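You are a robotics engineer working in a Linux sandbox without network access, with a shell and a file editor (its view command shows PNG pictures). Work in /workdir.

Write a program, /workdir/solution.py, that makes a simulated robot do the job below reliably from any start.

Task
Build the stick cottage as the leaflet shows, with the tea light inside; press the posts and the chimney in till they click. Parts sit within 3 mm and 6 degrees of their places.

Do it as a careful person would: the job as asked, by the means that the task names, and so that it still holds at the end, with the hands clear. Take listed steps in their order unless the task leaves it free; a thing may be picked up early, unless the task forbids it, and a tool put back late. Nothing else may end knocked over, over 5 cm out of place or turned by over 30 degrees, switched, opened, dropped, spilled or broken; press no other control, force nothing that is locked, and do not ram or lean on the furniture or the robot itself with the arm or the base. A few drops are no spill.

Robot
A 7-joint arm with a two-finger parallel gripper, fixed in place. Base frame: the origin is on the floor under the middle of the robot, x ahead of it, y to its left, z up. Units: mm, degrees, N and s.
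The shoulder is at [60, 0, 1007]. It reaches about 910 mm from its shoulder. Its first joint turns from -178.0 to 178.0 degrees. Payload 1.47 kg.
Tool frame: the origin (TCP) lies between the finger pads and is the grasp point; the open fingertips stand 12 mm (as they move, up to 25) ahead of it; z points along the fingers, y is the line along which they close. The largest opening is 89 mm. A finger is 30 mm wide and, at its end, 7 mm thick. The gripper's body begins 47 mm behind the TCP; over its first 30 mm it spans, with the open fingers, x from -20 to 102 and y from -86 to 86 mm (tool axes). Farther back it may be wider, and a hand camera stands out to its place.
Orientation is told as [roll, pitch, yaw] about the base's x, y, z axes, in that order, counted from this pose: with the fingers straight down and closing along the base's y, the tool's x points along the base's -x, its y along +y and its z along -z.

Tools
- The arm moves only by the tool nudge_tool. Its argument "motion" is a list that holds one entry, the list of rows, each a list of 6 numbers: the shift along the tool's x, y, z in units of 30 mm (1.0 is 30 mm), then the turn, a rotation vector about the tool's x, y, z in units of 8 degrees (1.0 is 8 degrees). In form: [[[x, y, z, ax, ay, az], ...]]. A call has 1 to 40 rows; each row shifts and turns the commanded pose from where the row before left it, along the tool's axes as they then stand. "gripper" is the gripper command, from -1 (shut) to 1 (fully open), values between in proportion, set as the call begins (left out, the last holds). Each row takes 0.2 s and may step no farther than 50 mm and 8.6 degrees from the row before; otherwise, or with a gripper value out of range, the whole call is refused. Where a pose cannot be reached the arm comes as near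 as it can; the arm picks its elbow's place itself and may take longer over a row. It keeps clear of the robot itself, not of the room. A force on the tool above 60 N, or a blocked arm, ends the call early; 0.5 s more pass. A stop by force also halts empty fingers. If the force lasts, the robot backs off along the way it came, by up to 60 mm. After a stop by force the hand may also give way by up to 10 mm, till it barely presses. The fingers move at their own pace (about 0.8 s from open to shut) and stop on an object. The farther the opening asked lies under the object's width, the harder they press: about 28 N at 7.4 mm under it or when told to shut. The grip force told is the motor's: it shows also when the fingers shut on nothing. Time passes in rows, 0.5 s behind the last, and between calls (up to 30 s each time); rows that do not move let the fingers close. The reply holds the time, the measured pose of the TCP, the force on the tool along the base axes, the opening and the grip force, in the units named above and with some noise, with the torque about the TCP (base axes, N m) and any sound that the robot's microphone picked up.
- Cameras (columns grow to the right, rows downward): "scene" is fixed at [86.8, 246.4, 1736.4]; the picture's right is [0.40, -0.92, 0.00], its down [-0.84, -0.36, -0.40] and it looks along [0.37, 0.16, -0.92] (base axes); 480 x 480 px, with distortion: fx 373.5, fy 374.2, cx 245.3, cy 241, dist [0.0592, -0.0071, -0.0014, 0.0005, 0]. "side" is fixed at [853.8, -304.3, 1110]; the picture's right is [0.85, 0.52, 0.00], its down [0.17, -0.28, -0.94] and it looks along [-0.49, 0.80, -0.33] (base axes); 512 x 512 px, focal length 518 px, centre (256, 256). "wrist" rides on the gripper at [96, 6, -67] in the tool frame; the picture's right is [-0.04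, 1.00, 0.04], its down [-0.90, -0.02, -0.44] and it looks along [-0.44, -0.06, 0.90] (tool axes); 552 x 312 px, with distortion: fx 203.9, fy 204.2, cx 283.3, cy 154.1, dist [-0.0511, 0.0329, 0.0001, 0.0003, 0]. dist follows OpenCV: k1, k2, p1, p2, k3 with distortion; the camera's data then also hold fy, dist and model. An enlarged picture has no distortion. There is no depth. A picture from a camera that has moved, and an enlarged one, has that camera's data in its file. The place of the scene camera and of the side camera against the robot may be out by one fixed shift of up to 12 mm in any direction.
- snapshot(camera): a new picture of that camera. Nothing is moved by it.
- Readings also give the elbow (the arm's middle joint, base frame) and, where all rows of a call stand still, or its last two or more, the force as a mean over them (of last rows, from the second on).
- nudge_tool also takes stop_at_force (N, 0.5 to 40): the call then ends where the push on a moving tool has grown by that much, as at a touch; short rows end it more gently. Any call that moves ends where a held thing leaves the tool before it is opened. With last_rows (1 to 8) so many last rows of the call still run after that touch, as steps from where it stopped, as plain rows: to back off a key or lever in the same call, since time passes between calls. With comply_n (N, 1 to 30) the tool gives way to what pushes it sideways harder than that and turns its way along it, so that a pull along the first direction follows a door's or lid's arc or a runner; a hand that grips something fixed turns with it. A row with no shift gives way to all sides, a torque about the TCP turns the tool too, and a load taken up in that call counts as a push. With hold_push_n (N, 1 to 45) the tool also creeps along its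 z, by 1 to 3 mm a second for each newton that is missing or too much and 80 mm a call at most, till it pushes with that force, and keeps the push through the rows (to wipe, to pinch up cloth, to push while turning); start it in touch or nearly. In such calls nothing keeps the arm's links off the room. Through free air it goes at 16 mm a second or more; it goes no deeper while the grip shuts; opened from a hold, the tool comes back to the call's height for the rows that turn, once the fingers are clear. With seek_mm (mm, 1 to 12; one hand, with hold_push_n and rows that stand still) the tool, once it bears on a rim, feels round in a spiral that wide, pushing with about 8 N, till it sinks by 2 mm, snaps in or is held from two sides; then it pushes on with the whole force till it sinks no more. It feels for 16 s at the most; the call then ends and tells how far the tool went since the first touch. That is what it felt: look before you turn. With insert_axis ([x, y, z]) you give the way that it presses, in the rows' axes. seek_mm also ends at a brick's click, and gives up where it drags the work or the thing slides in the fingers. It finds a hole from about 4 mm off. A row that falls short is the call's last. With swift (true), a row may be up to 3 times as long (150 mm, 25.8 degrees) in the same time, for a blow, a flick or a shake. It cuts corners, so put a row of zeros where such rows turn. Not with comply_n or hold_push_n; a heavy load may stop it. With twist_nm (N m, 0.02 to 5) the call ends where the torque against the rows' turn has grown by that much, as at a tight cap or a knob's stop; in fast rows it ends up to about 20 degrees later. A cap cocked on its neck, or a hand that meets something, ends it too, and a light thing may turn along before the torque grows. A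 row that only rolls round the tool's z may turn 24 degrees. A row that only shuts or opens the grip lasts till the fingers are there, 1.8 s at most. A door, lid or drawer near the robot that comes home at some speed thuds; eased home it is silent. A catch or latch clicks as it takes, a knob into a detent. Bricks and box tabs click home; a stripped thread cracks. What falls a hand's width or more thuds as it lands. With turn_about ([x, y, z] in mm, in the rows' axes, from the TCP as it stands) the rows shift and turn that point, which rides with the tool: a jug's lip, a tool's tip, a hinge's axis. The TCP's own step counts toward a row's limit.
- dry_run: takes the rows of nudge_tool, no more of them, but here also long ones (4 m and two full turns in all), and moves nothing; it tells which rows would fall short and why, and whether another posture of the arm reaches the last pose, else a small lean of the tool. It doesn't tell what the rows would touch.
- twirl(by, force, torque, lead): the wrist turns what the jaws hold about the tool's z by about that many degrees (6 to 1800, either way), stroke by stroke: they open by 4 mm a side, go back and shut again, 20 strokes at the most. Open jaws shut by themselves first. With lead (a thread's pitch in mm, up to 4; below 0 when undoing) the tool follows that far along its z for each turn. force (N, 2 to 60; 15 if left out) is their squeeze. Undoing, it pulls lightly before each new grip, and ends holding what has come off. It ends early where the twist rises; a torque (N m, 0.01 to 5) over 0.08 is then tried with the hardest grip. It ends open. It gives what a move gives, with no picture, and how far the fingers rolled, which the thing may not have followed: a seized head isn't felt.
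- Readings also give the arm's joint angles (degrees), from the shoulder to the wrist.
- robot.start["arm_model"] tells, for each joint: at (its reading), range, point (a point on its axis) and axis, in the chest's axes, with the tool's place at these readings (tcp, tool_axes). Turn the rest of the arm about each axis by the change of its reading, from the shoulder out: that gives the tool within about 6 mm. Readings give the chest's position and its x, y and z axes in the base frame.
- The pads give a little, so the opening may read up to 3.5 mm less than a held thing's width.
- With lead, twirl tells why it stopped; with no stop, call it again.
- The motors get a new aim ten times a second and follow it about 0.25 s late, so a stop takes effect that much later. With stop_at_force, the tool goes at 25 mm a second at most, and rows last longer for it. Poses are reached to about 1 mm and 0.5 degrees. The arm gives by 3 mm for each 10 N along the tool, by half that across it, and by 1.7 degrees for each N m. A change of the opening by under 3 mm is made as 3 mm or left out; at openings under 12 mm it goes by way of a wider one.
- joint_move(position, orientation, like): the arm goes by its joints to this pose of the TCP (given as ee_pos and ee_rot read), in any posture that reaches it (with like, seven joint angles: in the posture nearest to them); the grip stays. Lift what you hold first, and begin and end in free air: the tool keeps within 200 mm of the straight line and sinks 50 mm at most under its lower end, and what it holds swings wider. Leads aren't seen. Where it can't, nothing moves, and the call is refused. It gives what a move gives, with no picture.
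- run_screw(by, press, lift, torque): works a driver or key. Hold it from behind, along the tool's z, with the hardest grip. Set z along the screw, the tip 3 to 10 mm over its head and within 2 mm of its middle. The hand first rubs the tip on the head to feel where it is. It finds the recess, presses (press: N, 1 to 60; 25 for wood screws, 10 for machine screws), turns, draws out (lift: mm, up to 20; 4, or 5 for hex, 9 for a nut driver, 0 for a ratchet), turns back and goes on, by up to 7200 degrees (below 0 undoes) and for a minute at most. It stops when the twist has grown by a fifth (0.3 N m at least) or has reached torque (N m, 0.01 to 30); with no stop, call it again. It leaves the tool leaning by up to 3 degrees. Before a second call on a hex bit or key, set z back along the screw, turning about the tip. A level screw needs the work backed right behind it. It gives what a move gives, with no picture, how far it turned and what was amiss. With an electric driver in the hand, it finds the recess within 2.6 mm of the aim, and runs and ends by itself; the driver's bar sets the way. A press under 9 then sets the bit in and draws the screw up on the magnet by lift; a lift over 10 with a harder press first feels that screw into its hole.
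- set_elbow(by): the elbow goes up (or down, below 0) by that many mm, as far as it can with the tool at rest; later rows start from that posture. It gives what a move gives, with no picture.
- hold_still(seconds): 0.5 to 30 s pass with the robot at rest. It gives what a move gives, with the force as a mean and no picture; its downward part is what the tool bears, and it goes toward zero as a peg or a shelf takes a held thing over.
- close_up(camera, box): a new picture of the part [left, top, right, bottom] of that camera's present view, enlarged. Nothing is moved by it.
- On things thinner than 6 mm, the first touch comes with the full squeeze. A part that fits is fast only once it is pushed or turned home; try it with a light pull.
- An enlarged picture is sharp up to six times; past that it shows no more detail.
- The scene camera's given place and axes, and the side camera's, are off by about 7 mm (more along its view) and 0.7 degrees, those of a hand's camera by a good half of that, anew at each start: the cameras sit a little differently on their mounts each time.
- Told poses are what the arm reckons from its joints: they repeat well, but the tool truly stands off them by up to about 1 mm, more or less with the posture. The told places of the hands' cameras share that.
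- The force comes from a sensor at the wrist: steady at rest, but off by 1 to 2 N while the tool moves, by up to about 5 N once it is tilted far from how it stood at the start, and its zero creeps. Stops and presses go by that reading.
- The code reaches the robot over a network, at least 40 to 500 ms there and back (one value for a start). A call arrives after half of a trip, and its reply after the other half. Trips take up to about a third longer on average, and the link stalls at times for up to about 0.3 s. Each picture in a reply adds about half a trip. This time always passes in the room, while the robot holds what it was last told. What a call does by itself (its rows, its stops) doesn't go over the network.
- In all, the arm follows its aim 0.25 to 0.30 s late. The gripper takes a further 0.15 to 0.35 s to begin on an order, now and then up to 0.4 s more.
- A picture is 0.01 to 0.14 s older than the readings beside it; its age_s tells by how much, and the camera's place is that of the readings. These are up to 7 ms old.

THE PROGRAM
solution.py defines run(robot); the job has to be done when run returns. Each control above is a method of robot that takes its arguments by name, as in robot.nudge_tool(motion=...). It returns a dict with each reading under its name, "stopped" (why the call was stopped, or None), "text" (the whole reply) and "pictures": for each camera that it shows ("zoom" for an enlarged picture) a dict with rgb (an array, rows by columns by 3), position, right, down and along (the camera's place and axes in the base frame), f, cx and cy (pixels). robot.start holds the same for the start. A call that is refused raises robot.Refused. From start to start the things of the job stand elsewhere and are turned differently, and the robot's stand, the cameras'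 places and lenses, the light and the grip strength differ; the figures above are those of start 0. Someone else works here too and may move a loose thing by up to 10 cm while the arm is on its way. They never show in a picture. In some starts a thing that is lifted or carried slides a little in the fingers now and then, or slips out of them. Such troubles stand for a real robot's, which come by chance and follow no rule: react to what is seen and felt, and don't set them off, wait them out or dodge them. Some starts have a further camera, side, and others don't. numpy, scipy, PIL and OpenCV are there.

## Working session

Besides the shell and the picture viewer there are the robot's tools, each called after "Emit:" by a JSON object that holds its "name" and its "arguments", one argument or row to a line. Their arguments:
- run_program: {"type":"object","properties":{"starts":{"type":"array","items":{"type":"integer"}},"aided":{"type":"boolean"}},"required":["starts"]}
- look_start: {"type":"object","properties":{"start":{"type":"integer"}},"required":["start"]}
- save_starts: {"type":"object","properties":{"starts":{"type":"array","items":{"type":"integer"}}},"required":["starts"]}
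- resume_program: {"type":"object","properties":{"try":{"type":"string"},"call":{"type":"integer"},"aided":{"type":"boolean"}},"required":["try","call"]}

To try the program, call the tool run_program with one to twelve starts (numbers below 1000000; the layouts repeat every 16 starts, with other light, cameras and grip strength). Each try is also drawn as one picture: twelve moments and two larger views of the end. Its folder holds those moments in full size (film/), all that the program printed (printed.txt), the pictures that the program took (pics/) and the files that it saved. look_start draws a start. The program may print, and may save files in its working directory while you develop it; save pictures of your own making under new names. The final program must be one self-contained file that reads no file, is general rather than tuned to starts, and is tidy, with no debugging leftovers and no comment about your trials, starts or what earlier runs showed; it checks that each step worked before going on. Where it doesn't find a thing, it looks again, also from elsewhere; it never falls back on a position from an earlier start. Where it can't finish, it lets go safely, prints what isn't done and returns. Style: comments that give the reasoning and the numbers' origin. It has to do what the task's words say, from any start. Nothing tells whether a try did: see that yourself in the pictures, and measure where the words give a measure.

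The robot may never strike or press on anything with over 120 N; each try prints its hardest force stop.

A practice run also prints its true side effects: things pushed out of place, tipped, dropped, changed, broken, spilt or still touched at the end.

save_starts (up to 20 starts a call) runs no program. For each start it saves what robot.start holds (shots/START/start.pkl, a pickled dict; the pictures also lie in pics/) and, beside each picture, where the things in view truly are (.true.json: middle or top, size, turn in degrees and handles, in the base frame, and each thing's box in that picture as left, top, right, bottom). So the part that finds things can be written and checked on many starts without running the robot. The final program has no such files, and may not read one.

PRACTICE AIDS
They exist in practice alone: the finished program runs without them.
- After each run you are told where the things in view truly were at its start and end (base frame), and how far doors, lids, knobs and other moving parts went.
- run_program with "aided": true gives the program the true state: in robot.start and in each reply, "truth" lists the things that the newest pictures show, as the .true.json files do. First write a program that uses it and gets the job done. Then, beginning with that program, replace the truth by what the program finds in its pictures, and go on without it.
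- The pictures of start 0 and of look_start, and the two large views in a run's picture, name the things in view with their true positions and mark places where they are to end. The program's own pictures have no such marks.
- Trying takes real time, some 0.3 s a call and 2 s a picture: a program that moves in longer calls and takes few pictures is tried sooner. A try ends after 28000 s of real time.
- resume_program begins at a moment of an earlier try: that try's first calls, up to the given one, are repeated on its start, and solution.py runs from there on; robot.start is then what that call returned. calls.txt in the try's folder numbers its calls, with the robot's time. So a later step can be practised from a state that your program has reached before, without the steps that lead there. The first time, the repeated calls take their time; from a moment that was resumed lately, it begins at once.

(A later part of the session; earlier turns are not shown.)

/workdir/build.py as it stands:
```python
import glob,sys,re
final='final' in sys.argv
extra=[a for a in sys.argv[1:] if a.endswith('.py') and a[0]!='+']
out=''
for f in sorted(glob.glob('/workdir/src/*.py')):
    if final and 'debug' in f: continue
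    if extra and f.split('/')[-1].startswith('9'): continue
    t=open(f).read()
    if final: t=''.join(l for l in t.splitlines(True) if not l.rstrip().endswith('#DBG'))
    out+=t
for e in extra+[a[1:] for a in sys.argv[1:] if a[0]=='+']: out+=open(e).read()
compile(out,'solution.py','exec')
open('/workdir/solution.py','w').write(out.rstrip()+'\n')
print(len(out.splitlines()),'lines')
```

```bash
cd /workdir && cat src/10_geometry.py src/15_debug.py src/20_models.py src/25_kinds.py
```

```text
"""Builds the stick cottage in the leaflet's order: posts, tea light, walls, roof, chimney, fences.

The baseboard is found first and serves to set the wrist camera right. Then every part is located by fitting
its shape to pictures from several sides. For each step a hold is planned that can both take the part and set it
in; the part is looked at before it is taken, in the fingers and once it sits, and posts and chimney are pressed
until they click. A part that has been moved or has slipped out is looked for and taken as it lies.

The sizes of the kit and of the hand were measured on enlarged pictures. Forces and the arm's give come from the
robot's description and its force sensor. Planning costs have no unit: they only rank the options.
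"""

import itertools
from contextlib import suppress
from dataclasses import dataclass
from functools import cached_property, lru_cache

import cv2
import numpy as np
from scipy.optimize import least_squares
from scipy.spatial import ConvexHull, cKDTree
from scipy.spatial.transform import Rotation

# ----------------------------------------------------------------------------
# Geometry. Poses are 4 x 4 matrices; lengths are in mm, angles in degrees.
# ----------------------------------------------------------------------------

EX, EY, UP = np.eye(3)
inv, norm = np.linalg.inv, np.linalg.norm


def unit(v):
    v = np.asarray(v, float)
    return v / np.maximum(norm(v, axis=-1, keepdims=True), 1e-12)


def pose(position=(0, 0, 0), axes=np.eye(3)):
    T = np.eye(4)
    T[:3, :3], T[:3, 3] = axes, position
    return T


def shift(x, y, z):
    return pose((x, y, z))


def turn(x, y, z):
    """The pure rotation with this rotation vector."""
    return pose(axes=cv2.Rodrigues(np.radians([float(x), y, z]))[0])


def rotvec(T):
    return Rotation.from_matrix(T[:3, :3]).as_rotvec(degrees=True)


def apply(T, points):
    return np.asarray(points, float) @ T[:3, :3].T + T[:3, 3]


def nudged(T, step):
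    """T shifted by step[:3] and turned about its origin by step[3:], both in the outer axes."""
    return pose(T[:3, 3] + step[:3], (turn(*step[3:]) @ T)[:3, :3])


def offset(A, B):
    """The step for which nudged(A, step) is B."""
    return np.r_[B[:3, 3] - A[:3, 3], rotvec(B[:3, :3] @ A[:3, :3].T)]


def gap(A, B):
    """Distance and angle between two poses."""
    step = offset(A, B)
    return norm(step[:3]), norm(step[3:])


def angle(a, b):
    return np.degrees(np.arccos(np.clip(unit(a) @ unit(b), -1, 1)))


def heading(v):
    return np.degrees(np.arctan2(v[1], v[0]))


def raised(T, height):
    return shift(0, 0, height) @ T


def between(points, low, high):
    """Those of the points that lie in the box with these corners."""
    return points[cv2.inRange(points[None], low, high)[0] > 0] if len(points) else points


def box(x, y, z):
    """A box's corners. Each argument is a (low, high) span or a half size."""
    return np.array(list(itertools.product(*[(-a, a) if np.isscalar(a) else a for a in (x, y, z)])), float)


def lathe(*rings, sides=24):
    """Corners of a round body about z from (radius, height) pairs."""
    a = np.arange(sides) * 2 * np.pi / sides
    return np.vstack([np.c_[r * np.cos(a), r * np.sin(a), np.full(sides, float(z))] for r, z in rings])


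def oblong(x, y, z):
    """A level rectangle, anticlockwise, from its half sizes and height."""
    return np.array([[-x, -y, z], [x, -y, z], [x, y, z], [-x, y, z]], float)


class Shape:
    """A rigid thing: convex solids (colour, corners) and the rims of its dark holes and grooves
    (colour around the hole, corners running anticlockwise as seen from outside)."""

    def __init__(self, solids, rims=(), scale=1.0):
        self.solids = [np.asarray(corners, float) * scale for _, corners in solids]
        self.colours = np.array([colour for colour, _ in solids])
        self.corners = np.vstack(self.solids)
        self.hull = self.corners[ConvexHull(self.corners).vertices]
        self.low, self.high = self.corners.min(0), self.corners.max(0)
        self.middle = (self.low + self.high) / 2
        self.radius = norm(self.corners - self.middle, axis=1).max()
        planes, edges, self.triangles = [], [], []
        for colour, corners in zip(self.colours, self.solids):
            hull = ConvexHull(corners)
            faces, face = np.unique(hull.equations.round(4) + 0.0, axis=0, return_inverse=True)
            planes.append(faces)
            self.triangles.extend(corners[hull.simplices])
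            for i, k in itertools.product(range(len(face)), range(3)):
                j = hull.neighbors[i, k]
                if i < j and face[i] != face[j]:
                    a, b = corners[np.delete(hull.simplices[i], k)]
                    edges.append((a, b, faces[face[i], :3], faces[face[j], :3], colour, False))
        for colour, rim in rims:
            rim = rim * scale
            normal = unit(np.cross(rim[1] - rim[0], rim[2] - rim[1]))
            for a, b in zip(rim, np.roll(rim, -1, 0)):
                edges.append((a, b, normal, unit(np.cross(normal, b - a)), colour, True))
        self.planes = np.vstack(planes)
        self.first_plane = np.cumsum([0] + [len(p) for p in planes[:-1]])
        self.edges = [np.array(column) for column in zip(*edges)]

    def depth(self, points):
        """How far the points lie outside (negative: inside); a lower bound near corners."""
        heights = points @ self.planes[:, :3].T + self.planes[:, 3]
        return np.maximum.reduceat(heights, self.first_plane, axis=1).min(1)

    def cast(self, eye, rays):
        """Distance to the first hit of each ray (inf for none) and the colour there."""
        rate = rays @ self.planes[:, :3].T
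        rate[np.abs(rate) < 1e-9] = 1e-9
        t = -(self.planes[:, :3] @ eye + self.planes[:, 3]) / rate
        enter = np.maximum.reduceat(np.where(rate < 0, t, 0), self.first_plane, axis=1)
        leave = np.minimum.reduceat(np.where(rate > 0, t, np.inf), self.first_plane, axis=1)
        enter[enter >= leave] = np.inf
        return enter.min(1), self.colours[enter.argmin(1)]

    @cached_property
    def skin(self):
        """Points some 4 mm apart all over the surface, for clearance checks."""
        points = [self.corners]
        for a, b, c in self.triangles:
            n = int(max(norm(b - a), norm(c - a), norm(c - b)) / 3) + 1
            i, j = np.triu_indices(n + 1)
            points.append(a + np.outer(i / n, b - a) + np.outer(1 - j / n, c - a))
        points = np.vstack(points)
        return np.vstack([points[np.unique(np.floor(points / 4), axis=0, return_index=True)[1]], self.hull])


import time, pickle, traceback
np.set_printoptions(suppress=True, linewidth=250, precision=2)
_LOG = None
_N = [0, time.time()]
def note(*a):
    if _LOG is None:
        if globals().get('VERBOSE'): print(*a)
    else:
        _LOG.write(' '.join(('%.2f' % x) if isinstance(x, float) else str(x) for x in a) + '\n'); _LOG.flush()
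_USUAL = {'stopped','text','time_s','ee_pos','ee_rot','wrist_force','ft_torque','width','gripper_force','joint angles','elbow',"joints allow a turn about the tool's z of",'chest position','chest axes','truth','pictures','mean force','arm_model'}
def note_reply(arm, r):
    note('      .%d t%.0f/%.0f' % (getattr(arm.robot,'n',0), r['time_s'], time.time() - _N[1]), r['ee_pos'], r['ee_rot'], 'F', arm.force.round(1), 'w', r['width'], 'q', [int(v) for v in r['joint angles']], (r['stopped'] or '')[:150], {k: v for k, v in r.items() if k not in _USUAL and not k.startswith('stopped')} or '')
def note_picture(arm, r):
    p = dict(r['pictures']['zoom'])
    if _LOG is not None:
        p['rgb'] = cv2.imencode('.jpg', np.ascontiguousarray(p['rgb']), [1, 97, cv2.IMWRITE_JPEG_SAMPLING_FACTOR, cv2.IMWRITE_JPEG_SAMPLING_FACTOR_444])[1]
        keep('pic', n=_N[0], pic=p, tool=arm.tool, w=arm.opening, C=arm.correction, B=arm.balance, truth=r.get('truth'))
        note('      pic', _N[0]); _N[0] += 1
def keep(what, **k):
    if _LOG is not None:
        with open('log.pkl', 'ab') as f: pickle.dump(dict(k, what=what, at=_N[0]), f)
class Counted:
    def __init__(s, r):
        global _LOG
        _LOG = open('log.txt', 'w')
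        s._r = r; s.n = 0; s.start = r.start; s.Refused = r.Refused
    def __getattr__(s, k):
        s.n += 1
        return getattr(s._r, k)


import builtins
def print(*a, **k):
    if _LOG is None or 'trying again' not in str(a[0]): builtins.print(*([str(a[0])[:90]] if _LOG else a), **k)
# ----------------------------------------------------------------------------
# The kit and the hand. Sizes were measured on enlarged pictures and hold for a
# baseboard of 190 x 220; the whole kit is scaled by the baseboard that is seen.
# ----------------------------------------------------------------------------

SOCKETS = [(-60, 88), (60, 88), (-60, -32), (60, -32)]
RECESS = (0, 28)
SLOTS = [(-52, -92), (52, -92)]


def baseboard_shape(scale):
    """Origin: the middle of the top; y runs from the garden path to the back."""
    rims = [oblong(5.3, 5.3, 0) + (*at, 0) for at in SOCKETS] + [oblong(30.6, 2.6, 0) + (*at, 0) for at in SLOTS]
    rims.append(lathe((19, 0)) + (*RECESS, 0))
    return Shape([("wood", box(95, 110, (-16, -12))), ("green", box(95, 110, (-12, 0))),
                  ("wood", box(13, (-110, -37), (-1, 0.1)))], [("green", rim) for rim in rims], scale)


def holders_shape(scale):
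    """The holders on the grey kit board (880 x 320 x 9). Origin: the middle of the board's top."""
    wood = [box(6, span, (0, 20)) + (x + end, y, 0) for x in (-350, -200) for y in (0, 110)
            for end in (-48, 48) for span in ((-9.6, -1.6), (1.6, 9.6))]
    wood += [box(12, 12, (0, 12)) + (x, -115, 0) for x in (-346, -284, -222, -160)]
    wood += [box(36, 9, (0, 10)) + (365, y, 0) for y in (-90, 10)]
    wood += [box(5, 30, (0, 6)) + (x, 20, 0) for x in (-100.5, 100.5)]
    wood += [box(30, 5, (0, 6)) + (0, y, 0) for y in (-95.5, 135.5)]
    wood.append(lathe((10, 0), (10, 12), sides=12) + (245, -105, 0))
    return Shape([("wood", corners) for corners in wood], scale=scale)


def post_shape(scale):
    """Origin: the shoulder above the tenon. A groove runs up each side and opens out at the top."""
    solids = [("wood", box(8, 8, (0, 78))),
              ("wood", np.vstack([oblong(3.8, 3.8, -11), box(5, 5, (-8.6, 0))])),
              ("wood", lathe((2.6, 78), (1.8, 89), (0.9, 93), sides=10))]
    prong = np.vstack([box((1.5, 8), (1.5, 8), (78, 78)), box((3.8, 8), (3.8, 8), (84, 84))])
    groove = np.array([[8, -1.5, 4], [8, 1.5, 4], [8, 1.5, 78], [8, -1.5, 78]])
    quarters = [turn(0, 0, a) for a in (0, 90, 180, 270)]
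    return Shape(solids + [("wood", apply(Q, prong)) for Q in quarters],
                 [("wood", apply(Q, groove)) for Q in quarters], scale)


def slab(profile, thickness):
    """An (x, z) profile given a thickness along y."""
    return np.array([(x, y, z) for x, z in profile for y in (-thickness / 2, thickness / 2)], float)


def arc(x, z, radius, start, points=7):
    return [(x + radius * np.cos(a), z + radius * np.sin(a)) for a in np.radians(np.linspace(0, 180, points) + start)]


def stick(row):
    """A round-ended craft stick, 113.2 x 13.2 x 2.4, lying along x in that row of a stack."""
    z = 13.2 * (row + 0.5)
    return slab(arc(50, z, 6.6, -90) + arc(-50, z, 6.6, 90), 2.4)


def panel_shape(colour, scale):
    """Origin: the middle of the lower edge. Six round-ended sticks and two battens; both faces are alike."""
    solids = [(colour, stick(row)) for row in range(6)]
    solids += [(colour, box((x - 3, x + 3), 2.6, (1, 78.2))) for x in (-36, 36)]
    if colour == "yellow":
        solids.append(("brown", slab([(-15, 0), (15, 0)] + arc(0, 42, 15, 0), 6)))
    if colour == "teal":
        solids.append(("white", box(18.7, 2.2, (20.9, 58.3))))
    return Shape(solids, scale=scale)


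def roof_shape(scale):
    """Origin: the middle of the underside; the ridge runs along y."""
    solids = [("wood", box(76, 70, (0, 3))), ("yellow", slab([(-75, 3), (75, 3), (0, 55.5)], 108)),
              ("brown", box(7, 56, (52, 71)))]
    slope = shift(76, 0, 3) @ turn(0, -55, 0) @ shift(1.1, 0, 0) @ turn(0, 0, 90)
    solids += [("red", apply(slope, stick(row)) * (side, 1, 1)) for row in range(7) for side in (-1, 1)]
    rims = [("wood", lathe((3, 3), sides=12) + (x, y, 0)) for x in (-60, 60) for y in (-60, 60)]
    return Shape(solids, rims + [("brown", lathe((3.3, 71), sides=12))], scale)


def chimney_shape(scale):
    """Origin: the shoulder above the peg."""
    return Shape([("orange", lathe((8, 0), (8, 22))), ("orange", lathe((9.5, 21), (9.5, 25))),
                  ("wood", lathe((1.5, -9), (3, -6), (3, 0), sides=12))], scale=scale)


def light_shape(scale):
    """Origin: the middle of the underside."""
    return Shape([("white", lathe((16.5, 0), (17.5, 1), (17.5, 19), (16.5, 20))),
                  ("wood", lathe((2.5, 20), (4.5, 26), (3, 33), (0.7, 38), sides=12))], scale=scale)


def fence_shape(scale):
    """Origin: the middle of the lower edge. Four pickets on a bevelled foot, and a rail."""
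    solids = [("white", np.vstack([oblong(29, 1, 0), box(30, 2, (2.5, 15))])), ("white", box(30, 2, (29.5, 33.5)))]
    solids += [("white", slab([(x - 5, 14), (x + 5, 14)] + arc(x, 42, 5, 0), 2.4)) for x in (-24, -8, 8, 24)]
    return Shape(solids, scale=scale)


def fingertip(opening):
    """How far the fingertips stand ahead of the TCP: they swing on links of 55 mm."""
    return np.sqrt(55 ** 2 - (opening / 2 - 9) ** 2) - 30


def finger_boxes(opening):
    """Pad, its backing, its joint and two steps of the outer link, for both fingers (tool frame)."""
    y, tip = opening / 2, fingertip(opening)
    one = [box(15.5, (y, y + 6.5), (tip - 40, tip)), box(8, (y + 6, y + 13.5), (tip - 45, tip - 8)),
           box(15, (y + 3, y + 17), (tip - 75, tip - 39)), box(9, (y + 13, y + 27), (tip - 75, tip - 44)),
           box(9, (y + 25, y + 51 - y / 5), (min(-75, tip - 105), tip - 54))]
    return one + [corners * (1, -1, 1) for corners in one]


# The rest of the hand: the housing (two steps), the block on its back, the camera, its stalk (two steps), the wrist.
HAND_BODY = [box(28, 51, (-85, -47)), box(37, 51, (-150, -85)), box((-56, -30), 18, (-122, -77)),
             box((70, 112), 19, (-104, -61)), box((35, 62), 7, (-130, -100)), box((60, 85), 7, (-115, -85)),
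             box(45, 52, (-290, -150))]


@lru_cache(maxsize=32)
def finger_shape(opening):
    return Shape([("black", corners) for corners in finger_boxes(opening)])


@lru_cache(maxsize=32)
def hand_boxes(opening):
    """Middles and half sizes of the hand's boxes, and points along their edges (tool frame)."""
    boxes = np.array(finger_boxes(opening) + HAND_BODY)
    middles, halves = boxes.mean(1), np.ptp(boxes, axis=1) / 2
    grid = np.array(list(itertools.product((-1, -0.5, 0, 0.5, 1), repeat=3)))
    edges = grid[np.sum(np.abs(grid) == 1, axis=1) >= 2]
    return middles, halves, (middles[:, None] + halves[:, None] * edges).reshape(-1, 3)


# ----------------------------------------------------------------------------
# How each kind of part can lie, be held and go in.
# ----------------------------------------------------------------------------


@dataclass
class Grip:
    """A way to hold a part. The hand may come from any side round the closing axis."""
    anchor: tuple     # the point that should lie between the pads
    axis: np.ndarray  # the fingers close along this
    width: float
    bite: float       # how far the fingertips should pass the anchor
    least: float      # how far within a pad's edges the anchor has to lie at least
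    cost: float = 0.0
    askew: int = 0    # a thin part turns to the pads as they close, from this many degrees off


@dataclass
class Kind:
    colour: str       # the paint by which it is spotted
    folds: int        # it looks the same at so many turns about its z
    rests: list       # how else than upright it can lie on a level top
    steady: list      # the ways in which it may be put down there; with none, it is leant on a post
    holders: list     # its poses in the kit board's holders
    grips: list
    entry: float      # how far it goes into its seat
    crown: tuple      # the height at which, and the opening with which, the fingertips can press on it
    clicks: bool = False
    thin: bool = False
    wobble: int = 0   # by how many degrees it can tip between the shut pads
    body: tuple = ()  # the span of z over which it looks the same end for end, if that is most of it

    @cached_property
    def spins(self):
        return [turn(0, 0, 360 * i / self.folds) for i in range(self.folds)]


ROUND = 24
UPRIGHT, ON_SIDE, ON_HEAD = np.eye(4), turn(90, 0, 0), turn(180, 0, 0)
POST = Kind("wood", 4, rests=[ON_SIDE], steady=[ON_SIDE],
            holders=[shift(x, -115, 13) for x in (-160, -222, -284, -346)],
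            grips=[*(Grip((0, 0, z), EY, 16, 14, 2, cost=(70 - z) / 5) for z in range(70, 0, -15)),
                   Grip((0, 0, -7), EY, 10, 3, 2, cost=20)],   # by the tenon
            entry=11, crown=(84, 6), clicks=True, body=(4, 80))
LIGHT = Kind("white", ROUND, rests=[ON_SIDE, turn(136, 0, 0)], steady=[UPRIGHT, ON_SIDE], holders=[],
             grips=[Grip((0, 0, 16), EY, 35, 6, 1), Grip((0, 0, 5), EY, 35, 6, 1, cost=10)],
             entry=8, crown=(20, 16), body=(-1, 21))
ROOF = Kind("red", 2, rests=[turn(102, 0, 0), turn(0, 138, 0), ON_HEAD], steady=[UPRIGHT, turn(102, 0, 0)], holders=[],
            grips=[Grip((0, 0, 64), EX, 14, 5, 1), Grip((0, 40, 64), EX, 14, 5, 1, cost=15),   # by the ridge
                   *(Grip((x, 63, 1.5), UP, 3, 5, 2, cost=25, askew=12) for x in (-35, 0, 35))],   # by the deck's rim
            entry=9, crown=(71, 0))
CHIMNEY = Kind("orange", ROUND, rests=[turn(85, 0, 0), ON_HEAD], steady=[turn(85, 0, 0)], holders=[],
               grips=[Grip((0, 0, 21), EY, 19, 12, 2),   # by the cap
                      Grip((0, 0, 8), EY, 16, 5, 2, cost=15),   # by the shaft
                      Grip((0, 0, 8), UP, 34, 6, 3, cost=30)],   # end to end
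               entry=9, crown=(25, 0), clicks=True, wobble=12)
FENCE = Kind("white", 2, rests=[ON_SIDE], steady=[ON_SIDE], holders=[shift(365, y, 0) for y in (-90, 10)],
             grips=[Grip((0, 0, 33), EY, 4, 8, 2, askew=12),
                    Grip((0, 0, 32), EX, 60, 8, 1, cost=30, askew=18),   # by the rail's ends
                    Grip((0, 0, 9), EX, 60, 8, 1, cost=35, askew=18),   # by the foot's ends
                    Grip((22, 0, 9), EY, 4, 8, 2, cost=20, askew=24)],
             entry=12, crown=(47, 12), thin=True)


def panel_kind(colour):
    return Kind(colour, 2, rests=[ON_SIDE], steady=[], holders=[shift(x, y, 0) for x in (-200, -350) for y in (0, 110)],
                grips=[Grip((0, 0, 71), EY, 2.4, 10, 4, askew=24),   # over the window or door, where the faces are flat
                       *(Grip((36, 0, z), EY, 5.2, 8, 4, cost=15, askew=24) for z in (69, 10)),   # on a batten
                       *(Grip((x, 0, 39.6), UP, 79.2, 5, 1, cost=30 + x, askew=24)   # edge to edge
                         for x in (0, 20, 40))],
                entry=84, crown=(79.2, 0), thin=True)
```

```bash
cd /workdir && cat src/80_builder.py src/90_run.py
```

```text
# ----------------------------------------------------------------------------
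# Building: find a part, take it, set it in, see that it sits.
# ----------------------------------------------------------------------------


class Builder:
    def __init__(self, arm, scene):
        self.arm, self.scene, self.pilot = arm, scene, Pilot(arm, scene)
        self.used = {}        # for each step that is done, its part
        self.shunned = []     # tool poses that led nowhere in the present step
        self.grasped = None   # how the held part lay in the tool frame when the fingers closed

    # Seeing ------------------------------------------------------------------

    def on_kit(self, x, y):
        return apply(self.scene.kit, np.array([x, y, 30]) * self.scene.scale)

    def survey(self):
        """Find all parts before touching any, so that the hand knows what to keep clear of."""
        scene = self.scene
        places = [self.on_kit(-300, -10), self.on_kit(0, -70), self.on_kit(320, -20)]   # left, front and right
        views = [view for place in places for view in self.pilot.look_round(place, 330)]
        find_leaflet(views, scene)
        for part in scene.parts:
            part.pose, quality = spot(part, views, scene, scene.kit[:3, 3], 620, scene.free_holders(part))
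            note('spotted', part.name, float(quality))  #DBG
            if quality < SURE:
                part.lose()
        for part in scene.parts:
            if part.pose is None:
                self.search(part)

    def search(self, part, hunches=()):
        """Look for a part from all sides: first where it was last seen, then all over the kit."""
        places = [self.on_kit(x, y) for x in (-380, -190, 0, 190, 380) for y in (-110, 70)]
        if part.last_seen is not None:
            last = np.r_[apply(part.last_seen, part.shape.middle)[:2], places[0][2]]
            places = [last] + sorted(places, key=lambda place: norm(place - last))
        views = []
        for number, place in enumerate(places):
            views = views[-32:] + self.pilot.look_round(place, max(280, 180 + 2 * part.shape.radius))
            T, quality = spot(part, views, self.scene, place, 260, hunches)
            note('searched', part.name, float(quality), T is not None and apply(T, part.shape.middle))  #DBG
            if quality >= SURE:
                part.pose = T
                return
            if T is not None and number in (0, 2, 4):   # something of its colour lies there, so that is the next place
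                places.insert(number + 1, apply(T, part.shape.middle))
        if not views:
            raise NoWay("there is no clear way to any viewpoint")
        raise Hopeless(f"the {part.name} is nowhere to be seen")

    def confirm(self, part, views, slack=(2, 2, 0.7, 1, 1, 4)):
        """Add a picture from where the hand is and refine the part's pose by all of them."""
        others = self.scene.things(part)
        views.append(self.arm.look(part.corners))
        T = fit(part.shape, part.pose, views, others, slack)[0]
        note('confirm', offset(part.pose, T))  #DBG
        if any(belied(view, part.shape, T, others) for view in views):
            part.lose()
            raise Mishap(f"the {part.name} isn't where it was")
        part.pose = self.scene.grounded(part, T)

    def check_hold(self):
        """See how the part lies in the fingers now: it may have tipped, slid or turned between the pads."""
        arm, part = self.arm, self.arm.held
        others, expected = self.scene.things(part), arm.tool @ self.grasped
        view = arm.look(apply(expected, part.shape.hull), 14)
        keep('hold', name=part.name, H=self.grasped, poses=[p.pose for p in self.scene.parts], index=self.scene.parts.index(part))  #DBG
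        in_hand = see_hold(view, part, arm.tool, self.grasped, others)
        note('SLID' if gap(self.grasped, in_hand)[0] > 2 else 'hold', offset(self.grasped, in_hand))  #DBG
        if belied(view, part.shape, arm.tool @ in_hand, others):
            raise Mishap(f"the {part.name} doesn't show in the fingers")
        arm.in_hand = in_hand

    def check_face(self, part):
        """The hand that sets a thin part sees only its edge. Whether it is down at both ends shows from the side."""
        face = part.pose[:3, 1] if part.pose[:3, 1] @ (self.arm.shoulder - part.middle) > 0 else -part.pose[:3, 1]
        share = 0.0
        if self.pilot.view_from(part.middle, heading(face), 42, 230):
            T, share = fit(part.shape, part.pose, [self.arm.look(part.corners)], self.scene.things(part),
                           (1.5, 0.7, 3, 1, 4, 1), axes=part.pose[:3, :3])
            note('face', offset(part.pose, T), share)  #DBG
        if share < 0.55:
            part.lose()
            raise Mishap(f"the {part.name} doesn't show as it should from the side")
        T[:2, 3] = part.pose[:2, 3]   # that was seen better from above
        part.pose = T

    def track(self, host, views, others):
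        """Refine the pose of the baseboard, the holders or the roof. The kit creeps under the presses and may have
        been dragged by some millimetres; what is built goes along with the baseboard."""
        creep = (1.5, 1.5, 0.05, 0.02, 0.02, 0.15)
        T, share = fit(host.shape, host.pose, views, others, creep, (3, 2, 1, 0.6))
        if share < 0.75:
            dragged = fit(host.shape, host.pose, views, others, np.multiply(creep, 3), (9, 7, 5, 3, 2, 1, 0.6))
            note('   dragged', offset(host.pose, dragged[0]), dragged[1])  #DBG
            if dragged[1] > max(0.5, share + 0.15):
                T, share = dragged
        note('host', offset(host.pose, T), share)  #DBG
        if share > 0.4:
            step = T @ inv(host.pose)
            for part in (host, *(p for p in self.scene.parts if p.seated and host is self.scene.base)):
                part.pose = step @ part.pose

    def check_host(self, host):
        """See the host from the posture in which the part will go in. That takes out the arm's own error there."""
        arm = self.arm
        others = self.scene.things(host, arm.held) + [(arm.held.shape, arm.tool @ arm.in_hand)]
        self.track(host, [arm.look(host.corners)], others)

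    # Handling ----------------------------------------------------------------

    def approach(self, goal, start, opening=None):
        """Go to the start of a straight way to the goal; a goal that the arm can't get to is not planned again."""
        try:
            self.pilot.go(start, opening, onward=line_to(start, goal))
        except Mishap as mishap:
            if "left the tool" not in str(mishap):
                self.shunned.append(goal)
            raise

    def take(self, part, plan):
        arm, views = self.arm, []
        pick = part.pose @ plan.taking
        self.approach(pick, backed_off(pick, HOVER), plan.approach)
        self.confirm(part, views)
        pick = part.pose @ plan.taking
        # Better that the fingertips brush the floor than that they pass over a thin part; the arm gives.
        pick = raised(pick, -np.clip(2 - self.scene.floor_room(pick, plan.width), 0, 1.5))
        arm.move(backed_off(pick, 40), rest=0)
        if arm.move(pick, step=5, touch=5) and gap(arm.tool, pick)[0] > 4:
            self.shunned.append(pick)
            part.lose()
            raise Mishap(f"the hand met something on its way to the {part.name}")
        try:
            self.confirm(part, views)   # someone may have moved it meanwhile
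        except Mishap:   # or a finger has only nudged it: then a new picture finds it close by
            part.pose = part.last_seen
            self.confirm(part, [], (2, 2, 2, 4, 4, 4))
        # Closing centres the part and turns it to the pads; in their plane it stays as it was seen.
        miss = offset(np.eye(4), inv(part.pose @ plan.taking) @ arm.tool) * (1, 0, 1, 0, 1, 0)
        with suppress(Mishap):   # whatever goes wrong here shows in the opening
            arm.grip()
        # A part taken askew may turn all the way only once it is off the ground.
        if not max(1, plan.width - 4.5) < arm.opening < plan.width + 4 + 0.3 * gap(plan.taking, plan.hold)[1]:
            self.shunned.append(pick)
            part.lose()
            arm.set_opening(plan.approach)
            raise Mishap(f"the fingers didn't close on the {part.name}")
        self.grasped = inv(plan.hold @ nudged(np.eye(4), miss))
        arm.held, arm.in_hand, part.fallen = part, self.grasped, False
        low, high = arm.aim, raised(arm.aim, max(30, part.kind.entry + 4))
        if all(arm.move(high, step=5, touch=15) for _ in range(3)):   # at each stop the hand gives way, which may help
            self.shunned.append(pick)
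            arm.move(low, step=5, touch=5)
            self.let_go(plan.approach)
            raise Mishap(f"the {part.name} doesn't come free")
        arm.clicked = False

    def lower(self, tool, entry):
        """Go down to this pose, easing over chamfers and through tight grooves. Gives how far short the tool ends."""
        arm, foot = self.arm, self.arm.in_hand[:3, 3]

        def short():
            return apply(arm.tool, foot) - apply(tool, foot)

        for _ in range(12):
            inside = short()[2] < entry - 10   # grooves rub with up to 4 N
            if not arm.move(shift(*short()[:2], -2) @ tool, step=4 if inside else 2.5, touch=7 if inside else 3):
                break
            if short()[2] < 2.5 or arm.push(6, arm.tool[2, 3] - 3) or short()[2] < 2.5:
                break
        note('lowered', short())  #DBG
        return short()[2]

    def put(self, plan, host, seat, press=False):
        """Set the held part into a seat on the host, and let go."""
        arm, part = self.arm, self.arm.held
        entry = part.kind.entry * self.scene.scale

        def tool(height):
            return raised(host.pose @ seat @ plan.spin @ inv(arm.in_hand), height)

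        self.approach(tool(plan.short), tool(entry + 22))
        # If it doesn't go in where it is seen to belong, try round about: most of all along the pads.
        for along, across in ((0, 0), (0, 0), (1.6, 0), (-1.6, 0), (0, 1), (0, -1), (3.5, 0), (-3.5, 0)):
            self.check_hold()
            if arm.move(tool(entry + 8), step=5, touch=5) and gap(arm.tool, tool(entry + 8))[0] > 2:
                raise Mishap(f"the {part.name} meets something before it should")
            self.check_host(host)
            aside = pose(unit(np.cross(arm.tool[:3, 1], UP)) * along + arm.tool[:3, 1] * across)
            arm.poise(aside @ tool(entry + 3))
            short = self.lower(tool(plan.short), entry - plan.short)
            if short < np.clip(entry - plan.short - 3, 2.5, 9):   # past the rim, if perhaps held lower than seen
                if press and not plan.short:   # any farther, and the part is only sliding in the fingers
                    arm.push(30, arm.tool[2, 3] - max(2.5, short))
                return self.let_go(plan.release, host.pose @ seat @ plan.spin)
            # A part that jams well inside rights itself once it is let go; pulling at it would lift the baseboard.
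            over = short + plan.short
            if over < entry - 20 or arm.move(raised(arm.aim, entry + 22 - over), step=5, touch=5):
                return self.let_go(plan.release)
        self.shunned.append(tool(plan.short))
        raise Mishap(f"the {part.name} doesn't go in")

    def let_go(self, opening, expected=None):
        """Open the fingers, draw back and see how the part has settled."""
        arm, part, views = self.arm, self.arm.held, []
        part.pose = arm.tool @ arm.in_hand if expected is None else expected
        arm.held = arm.in_hand = None
        arm.set_opening(opening)
        views.append(arm.look(part.corners))
        self.pilot.withdraw()
        self.confirm(part, views, (1, 1, 3, 2, 2, 3))

    def press_home(self, part):
        """Press a part that stands proud in its seat from above, with the fingertips."""
        arm, scene = self.arm, self.scene
        height, opening = part.kind.crown
        top, planner = apply(part.pose, (0, 0, height * scene.scale)), Planner(arm, scene, part, self.shunned)
        options = []
        for side in range(0, 360, 90) if part.kind.folds > 2 else (90, 270):   # across a thin part, not along it
            T = pose(top + fingertip(opening) * UP, hand_facing(heading(part.pose[:3, 0]) + side))
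            if room(planner.points, T, opening) > 2 and (q := arm.posture(arm.eased(T, None))) is not None:
                options.append((strain(q) + np.abs(q - arm.joints).max() / 60 + 100 * planner.is_shunned(T), side, T))
        if not options:
            return False
        T = min(options)[2]
        self.approach(T, raised(T, 25))
        arm.set_opening(opening)
        arm.poise(raised(T, 12))
        if arm.move(raised(T, -part.kind.entry), step=2.5, touch=3 if part.kind.clicks else 8) and part.kind.clicks:
            with suppress(Mishap):   # far out, the arm gives up a little sooner
                arm.push(47, arm.tool[2, 3] - 6)   # no push fit takes over 42 N
        part.pose = raised(part.pose, arm.tool[2, 3] - T[2, 3])
        arm.move(raised(arm.aim, HOVER), step=12)
        self.confirm(part, [], (1, 1, 3, 2, 2, 3))
        return True

    def shove(self, part, planner):
        """Push a part that lies too hemmed in to be taken into the open, with the shut fingertips."""
        arm = self.arm
        if (found := planner.shove()) is None:
            raise Hopeless(f"there is no way to get at the {part.name} as it lies")
        T, by = found
        note('DRAG', part.name, by, float(slant(T)))  #DBG
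        self.shunned.append(T)
        self.approach(T, raised(T, 30), 0)
        part.lose()
        arm.move(raised(T, -6), step=3, touch=3)
        arm.move(pose(by + 0.5 * UP) @ arm.tool, step=5, touch=6)
        arm.move(pose(HOVER * UP - 5 * unit(by)) @ arm.tool, step=12)

    def bring(self, part, host, seat):
        """Move the part to its seat, or, where no single hold will do, to where it can be taken anew."""
        scene, goal = self.scene, host.pose @ seat
        planner = Planner(self.arm, scene, part, self.shunned)
        may_drop = part.kind.entry - 6   # it is guided once it is 6 mm in
        keep('plan', index=scene.parts.index(part), poses=[p.pose for p in scene.parts], seated=[p.seated for p in scene.parts], goal=goal, base=scene.base.pose, n=getattr(self.arm.robot, 'n', 0), shunned=self.shunned, leaflet=scene.leaflet)  #DBG
        plan, direct = planner.plan(part.pose, goal, may_drop), True
        cost = plan.cost if plan else np.inf
        if cost > EASY and (detour := planner.detour(part.pose, goal, may_drop, cost)) is not None:
            host, seat, plan, direct = scene.holders, inv(scene.holders.pose) @ detour[0], detour[1], False
        if plan is None:
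            return self.shove(part, planner)
        note('PLAN', part.name, direct, plan.cost, 'slant', float(slant(part.pose @ plan.taking)), float(slant(host.pose @ seat @ plan.spin @ plan.hold)), 'askew', gap(plan.taking, plan.hold)[1], 'short', plan.short, 'w', plan.width)  #DBG
        for T in (part.pose @ plan.taking, host.pose @ seat @ plan.spin @ plan.hold):
            if not self.arm.can_assume(T):
                self.shunned.append(T)
                raise NoWay("the arm would meet the robot's body")
        self.take(part, plan)
        return self.put(plan, host, seat, press=direct and part.kind.clicks)

    def recover(self):
        """After a mishap: get the fingers empty without dropping anything, and the hand clear."""
        arm, part = self.arm, self.arm.held
        if part is not None:
            arm.follow([arm.aim], rest=3)   # on nothing, the fingers will have shut by now
            if arm.opening > 1:
                return self.lay_down()
            part.pose, part.fallen = arm.tool @ arm.in_hand, True
            arm.held = arm.in_hand = None
            part.lose()
        if self.scene.floor_room(arm.tool, arm.opening) < 130:
            self.pilot.withdraw()

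    def lay_down(self):
        """Put the held part down gently: at a waystation if this hold allows one, else as it hangs, on a free spot."""
        arm, part = self.arm, self.arm.held
        planner = Planner(arm, self.scene, part)
        options = []
        for station, spin in itertools.product(planner.waystations(), part.kind.spins):
            T = station @ spin @ inv(arm.in_hand)
            if (slant(T) < 80 and (berth := planner.berth(T, arm.opening, 5))
                    and (q := planner.posture(T, inv(arm.in_hand), 20)) is not None):
                options.append((slant_cost(T) + berth[0] + strain(q), len(options), T, berth[1]))
        hanging = apply(arm.tool @ arm.in_hand, part.shape.hull)
        options = [option[2:] for option in sorted(options)[:4]]
        options += [(pose(at - (*hanging.mean(0)[:2], hanging[:, 2].min())) @ arm.tool, arm.opening + 12)
                    for at in planner.free_spots()]
        for T, opening in options:
            with suppress(NoWay):
                self.approach(T, raised(T, 50))
                arm.poise(raised(T, 45))   # it may hang lower than is known
                arm.move(raised(T, -15), step=3, touch=3)
                return self.let_go(opening)
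        arm.move(raised(arm.aim, self.scene.levels[0] - hanging[:, 2].min()), step=5, touch=4)
        return self.let_go(arm.opening + 12)

    # Steps -------------------------------------------------------------------

    def proud(self, part, goal):
        """How far the part stands up out of its seat; infinite if it isn't in it. The task allows 3 mm and
        6 degrees, of which a little is left for the measurement."""
        miss = part.middle - apply(goal, part.shape.middle)
        turned = angle(part.pose[:3, 2], goal[:3, 2])
        if part.kind.folds != ROUND:
            turned = min(gap(part.pose, goal @ spin)[1] for spin in part.kind.spins)
        note('sits', miss, float(turned)) if norm(miss[:2]) < 20 else None  #DBG
        return miss[2] if norm(miss[:2]) < 2.7 and turned < 5 and miss[2] < part.kind.entry - 3 else np.inf

    def carry_out(self, step):
        """Work at a step until its part is seen to sit. Gives the number of mishaps on the way."""
        arm, scene, self.shunned = self.arm, self.scene, []
        host = next(p for p in (scene.base, *scene.parts) if p.name == step.host)
        seat = pose(np.array(step.place) * scene.scale) @ turn(0, 0, step.yaw)
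        part, *spares = sorted((p for p in scene.parts if p.name == step.part and not p.seated),
                               key=lambda p: 0 if p.pose is None else gap(p.pose, host.pose @ seat)[0])
        note('STEP', step.part); self.dev_part = part  #DBG
        arm.clicked = troubled = False
        mishaps = presses = 0
        for _ in range(24):
            try:
                if troubled:
                    self.recover()
                if part.pose is None:
                    self.search(part, [host.pose @ seat, part.last_seen])
                troubled = False
                # A part that happens to fall into its seat is taken out and set in like any other.
                proud = np.inf if part.fallen else self.proud(part, host.pose @ seat)
                # A click is surer than the eye, and what has clicked must not be pulled at again.
                home = arm.clicked and gap(part.pose, host.pose @ seat)[0] < 10 if part.kind.clicks else proud < 2
                if home or (presses >= 2 and proud < 2.7):
                    if part.kind.clicks and not home:
                        print(f"{step}: it bears the full push, but no click was heard")
                    part.seated, self.used[step] = True, part
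                    return mishaps
                if proud < np.inf and presses < 2 and self.press_home(part):
                    presses += 1
                else:   # also where pressing hasn't helped
                    presses = 0
                    self.bring(part, host, seat)
                    if part.kind.thin and part.pose is not None and self.proud(part, host.pose @ seat) < np.inf:
                        self.check_face(part)
            except Mishap as mishap:
                print(f"{step}: {mishap}; trying again")
                troubled, mishaps = True, mishaps + 1
                note('MISHAP', mishap)  #DBG
            except Hopeless:
                if not spares:
                    raise
                part, *spares = spares   # once the others of its kind are gone, this one may lie open
                note('MISHAP sibling')  #DBG
        raise Hopeless(f"the {part.name} won't go into its place")

    def inspect(self):
        """Look whether the parts that sit loosely are still in their places: steeply down between the walls or,
        once the roof is on, under its eaves. The step of one that is gone in two views has to be done again."""
        scene, parts = self.scene, list(self.used.values())
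        corners = np.vstack([part.corners for part in (scene.base, *parts)])
        front, elevation = heading(-scene.base.pose[:3, 1]), 42 if any(part.kind is ROOF for part in parts) else 74
        views = [self.arm.look(corners) for aside in (-35, 35)
                 if self.pilot.view_from(scene.base.middle + 50 * UP, front + aside, elevation, 330)]
        self.track(scene.base, views, scene.things(scene.base))
        for step, part in list(self.used.items()):
            others = scene.things(part)
            T = fit(part.shape, part.pose, views, others, (1, 1, 0.3, 0.3, 0.3, 0.5), (3, 2, 1, 0.6))[0]   # it has play
            note('inspect', part.name, offset(part.pose, T))  #DBG
            if not part.kind.clicks and sum(belied(view, part.shape, T, others) for view in views) == 2:
                print(f"{step}: the {part.name} has left its place; doing it again")
                note('MISHAP left its place:', part.name)  #DBG
                part.seated = False
                part.lose()
                del self.used[step]

    def to_do(self):
        return [step for step in STEPS if step not in self.used]

    def build(self):
        """Take the steps in order. What stands is looked over after a mishap, and at the end."""
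        self.survey()
        for _ in range(len(STEPS) + 5):
            if self.carry_out(self.to_do()[0]) or not self.to_do():
                self.inspect()
            if not self.to_do():
                return
        raise Hopeless("parts keep leaving their places")


# ----------------------------------------------------------------------------
# The job.
# ----------------------------------------------------------------------------


@dataclass(frozen=True)
class Step:
    number: int   # on the leaflet
    part: str
    place: tuple  # of the part's origin on its host
    yaw: float = 0.0
    host: str = "baseboard"

    def __str__(self):
        return f"step {self.number} ({self.part})"


# The leaflet's first step, the baseboard, lies ready.
STEPS = [*(Step(2, "post", (*at, 0)) for at in SOCKETS),
         Step(3, "tea light", (*RECESS, -8)),
         Step(4, "plain wall", (0, 88, 0)),
         *(Step(5, "window panel", (x, 28, 0), yaw=90) for x in (60, -60)),
         Step(6, "door panel", (0, -32, 0)),
         Step(7, "roof", (*RECESS, 83.5)),
         Step(8, "chimney", (0, 0, 70.5), host="roof"),
         *(Step(9, "fence", (*at, -12)) for at in SLOTS)]


def run(robot):
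    robot = Counted(robot)  #DBG
    arm, builder = Arm(robot), None
    try:
        builder = Builder(arm, calibrate(arm, find_baseboard(arm)))
        keep('scene', base=builder.scene.base.pose, scale=builder.scene.scale, start={k: v for k, v in robot.start.items() if k != 'pictures'}, lens=dict(arm.lens))  #DBG
        builder.build()
        arm.enlarge()  #DBG
        print("The cottage is built.")
    except (Mishap, Hopeless) as trouble:
        note(traceback.format_exc())  #DBG
        if builder is not None:
            with suppress(Mishap):
                builder.recover()
        print(f"Stopped: {trouble}. Not done: {', '.join(map(str, builder.to_do() if builder else STEPS))}.")
    except Exception: note(traceback.format_exc())  #DBG
```

```bash
cd /workdir && python3 build.py
```

```text
2302 lines
```

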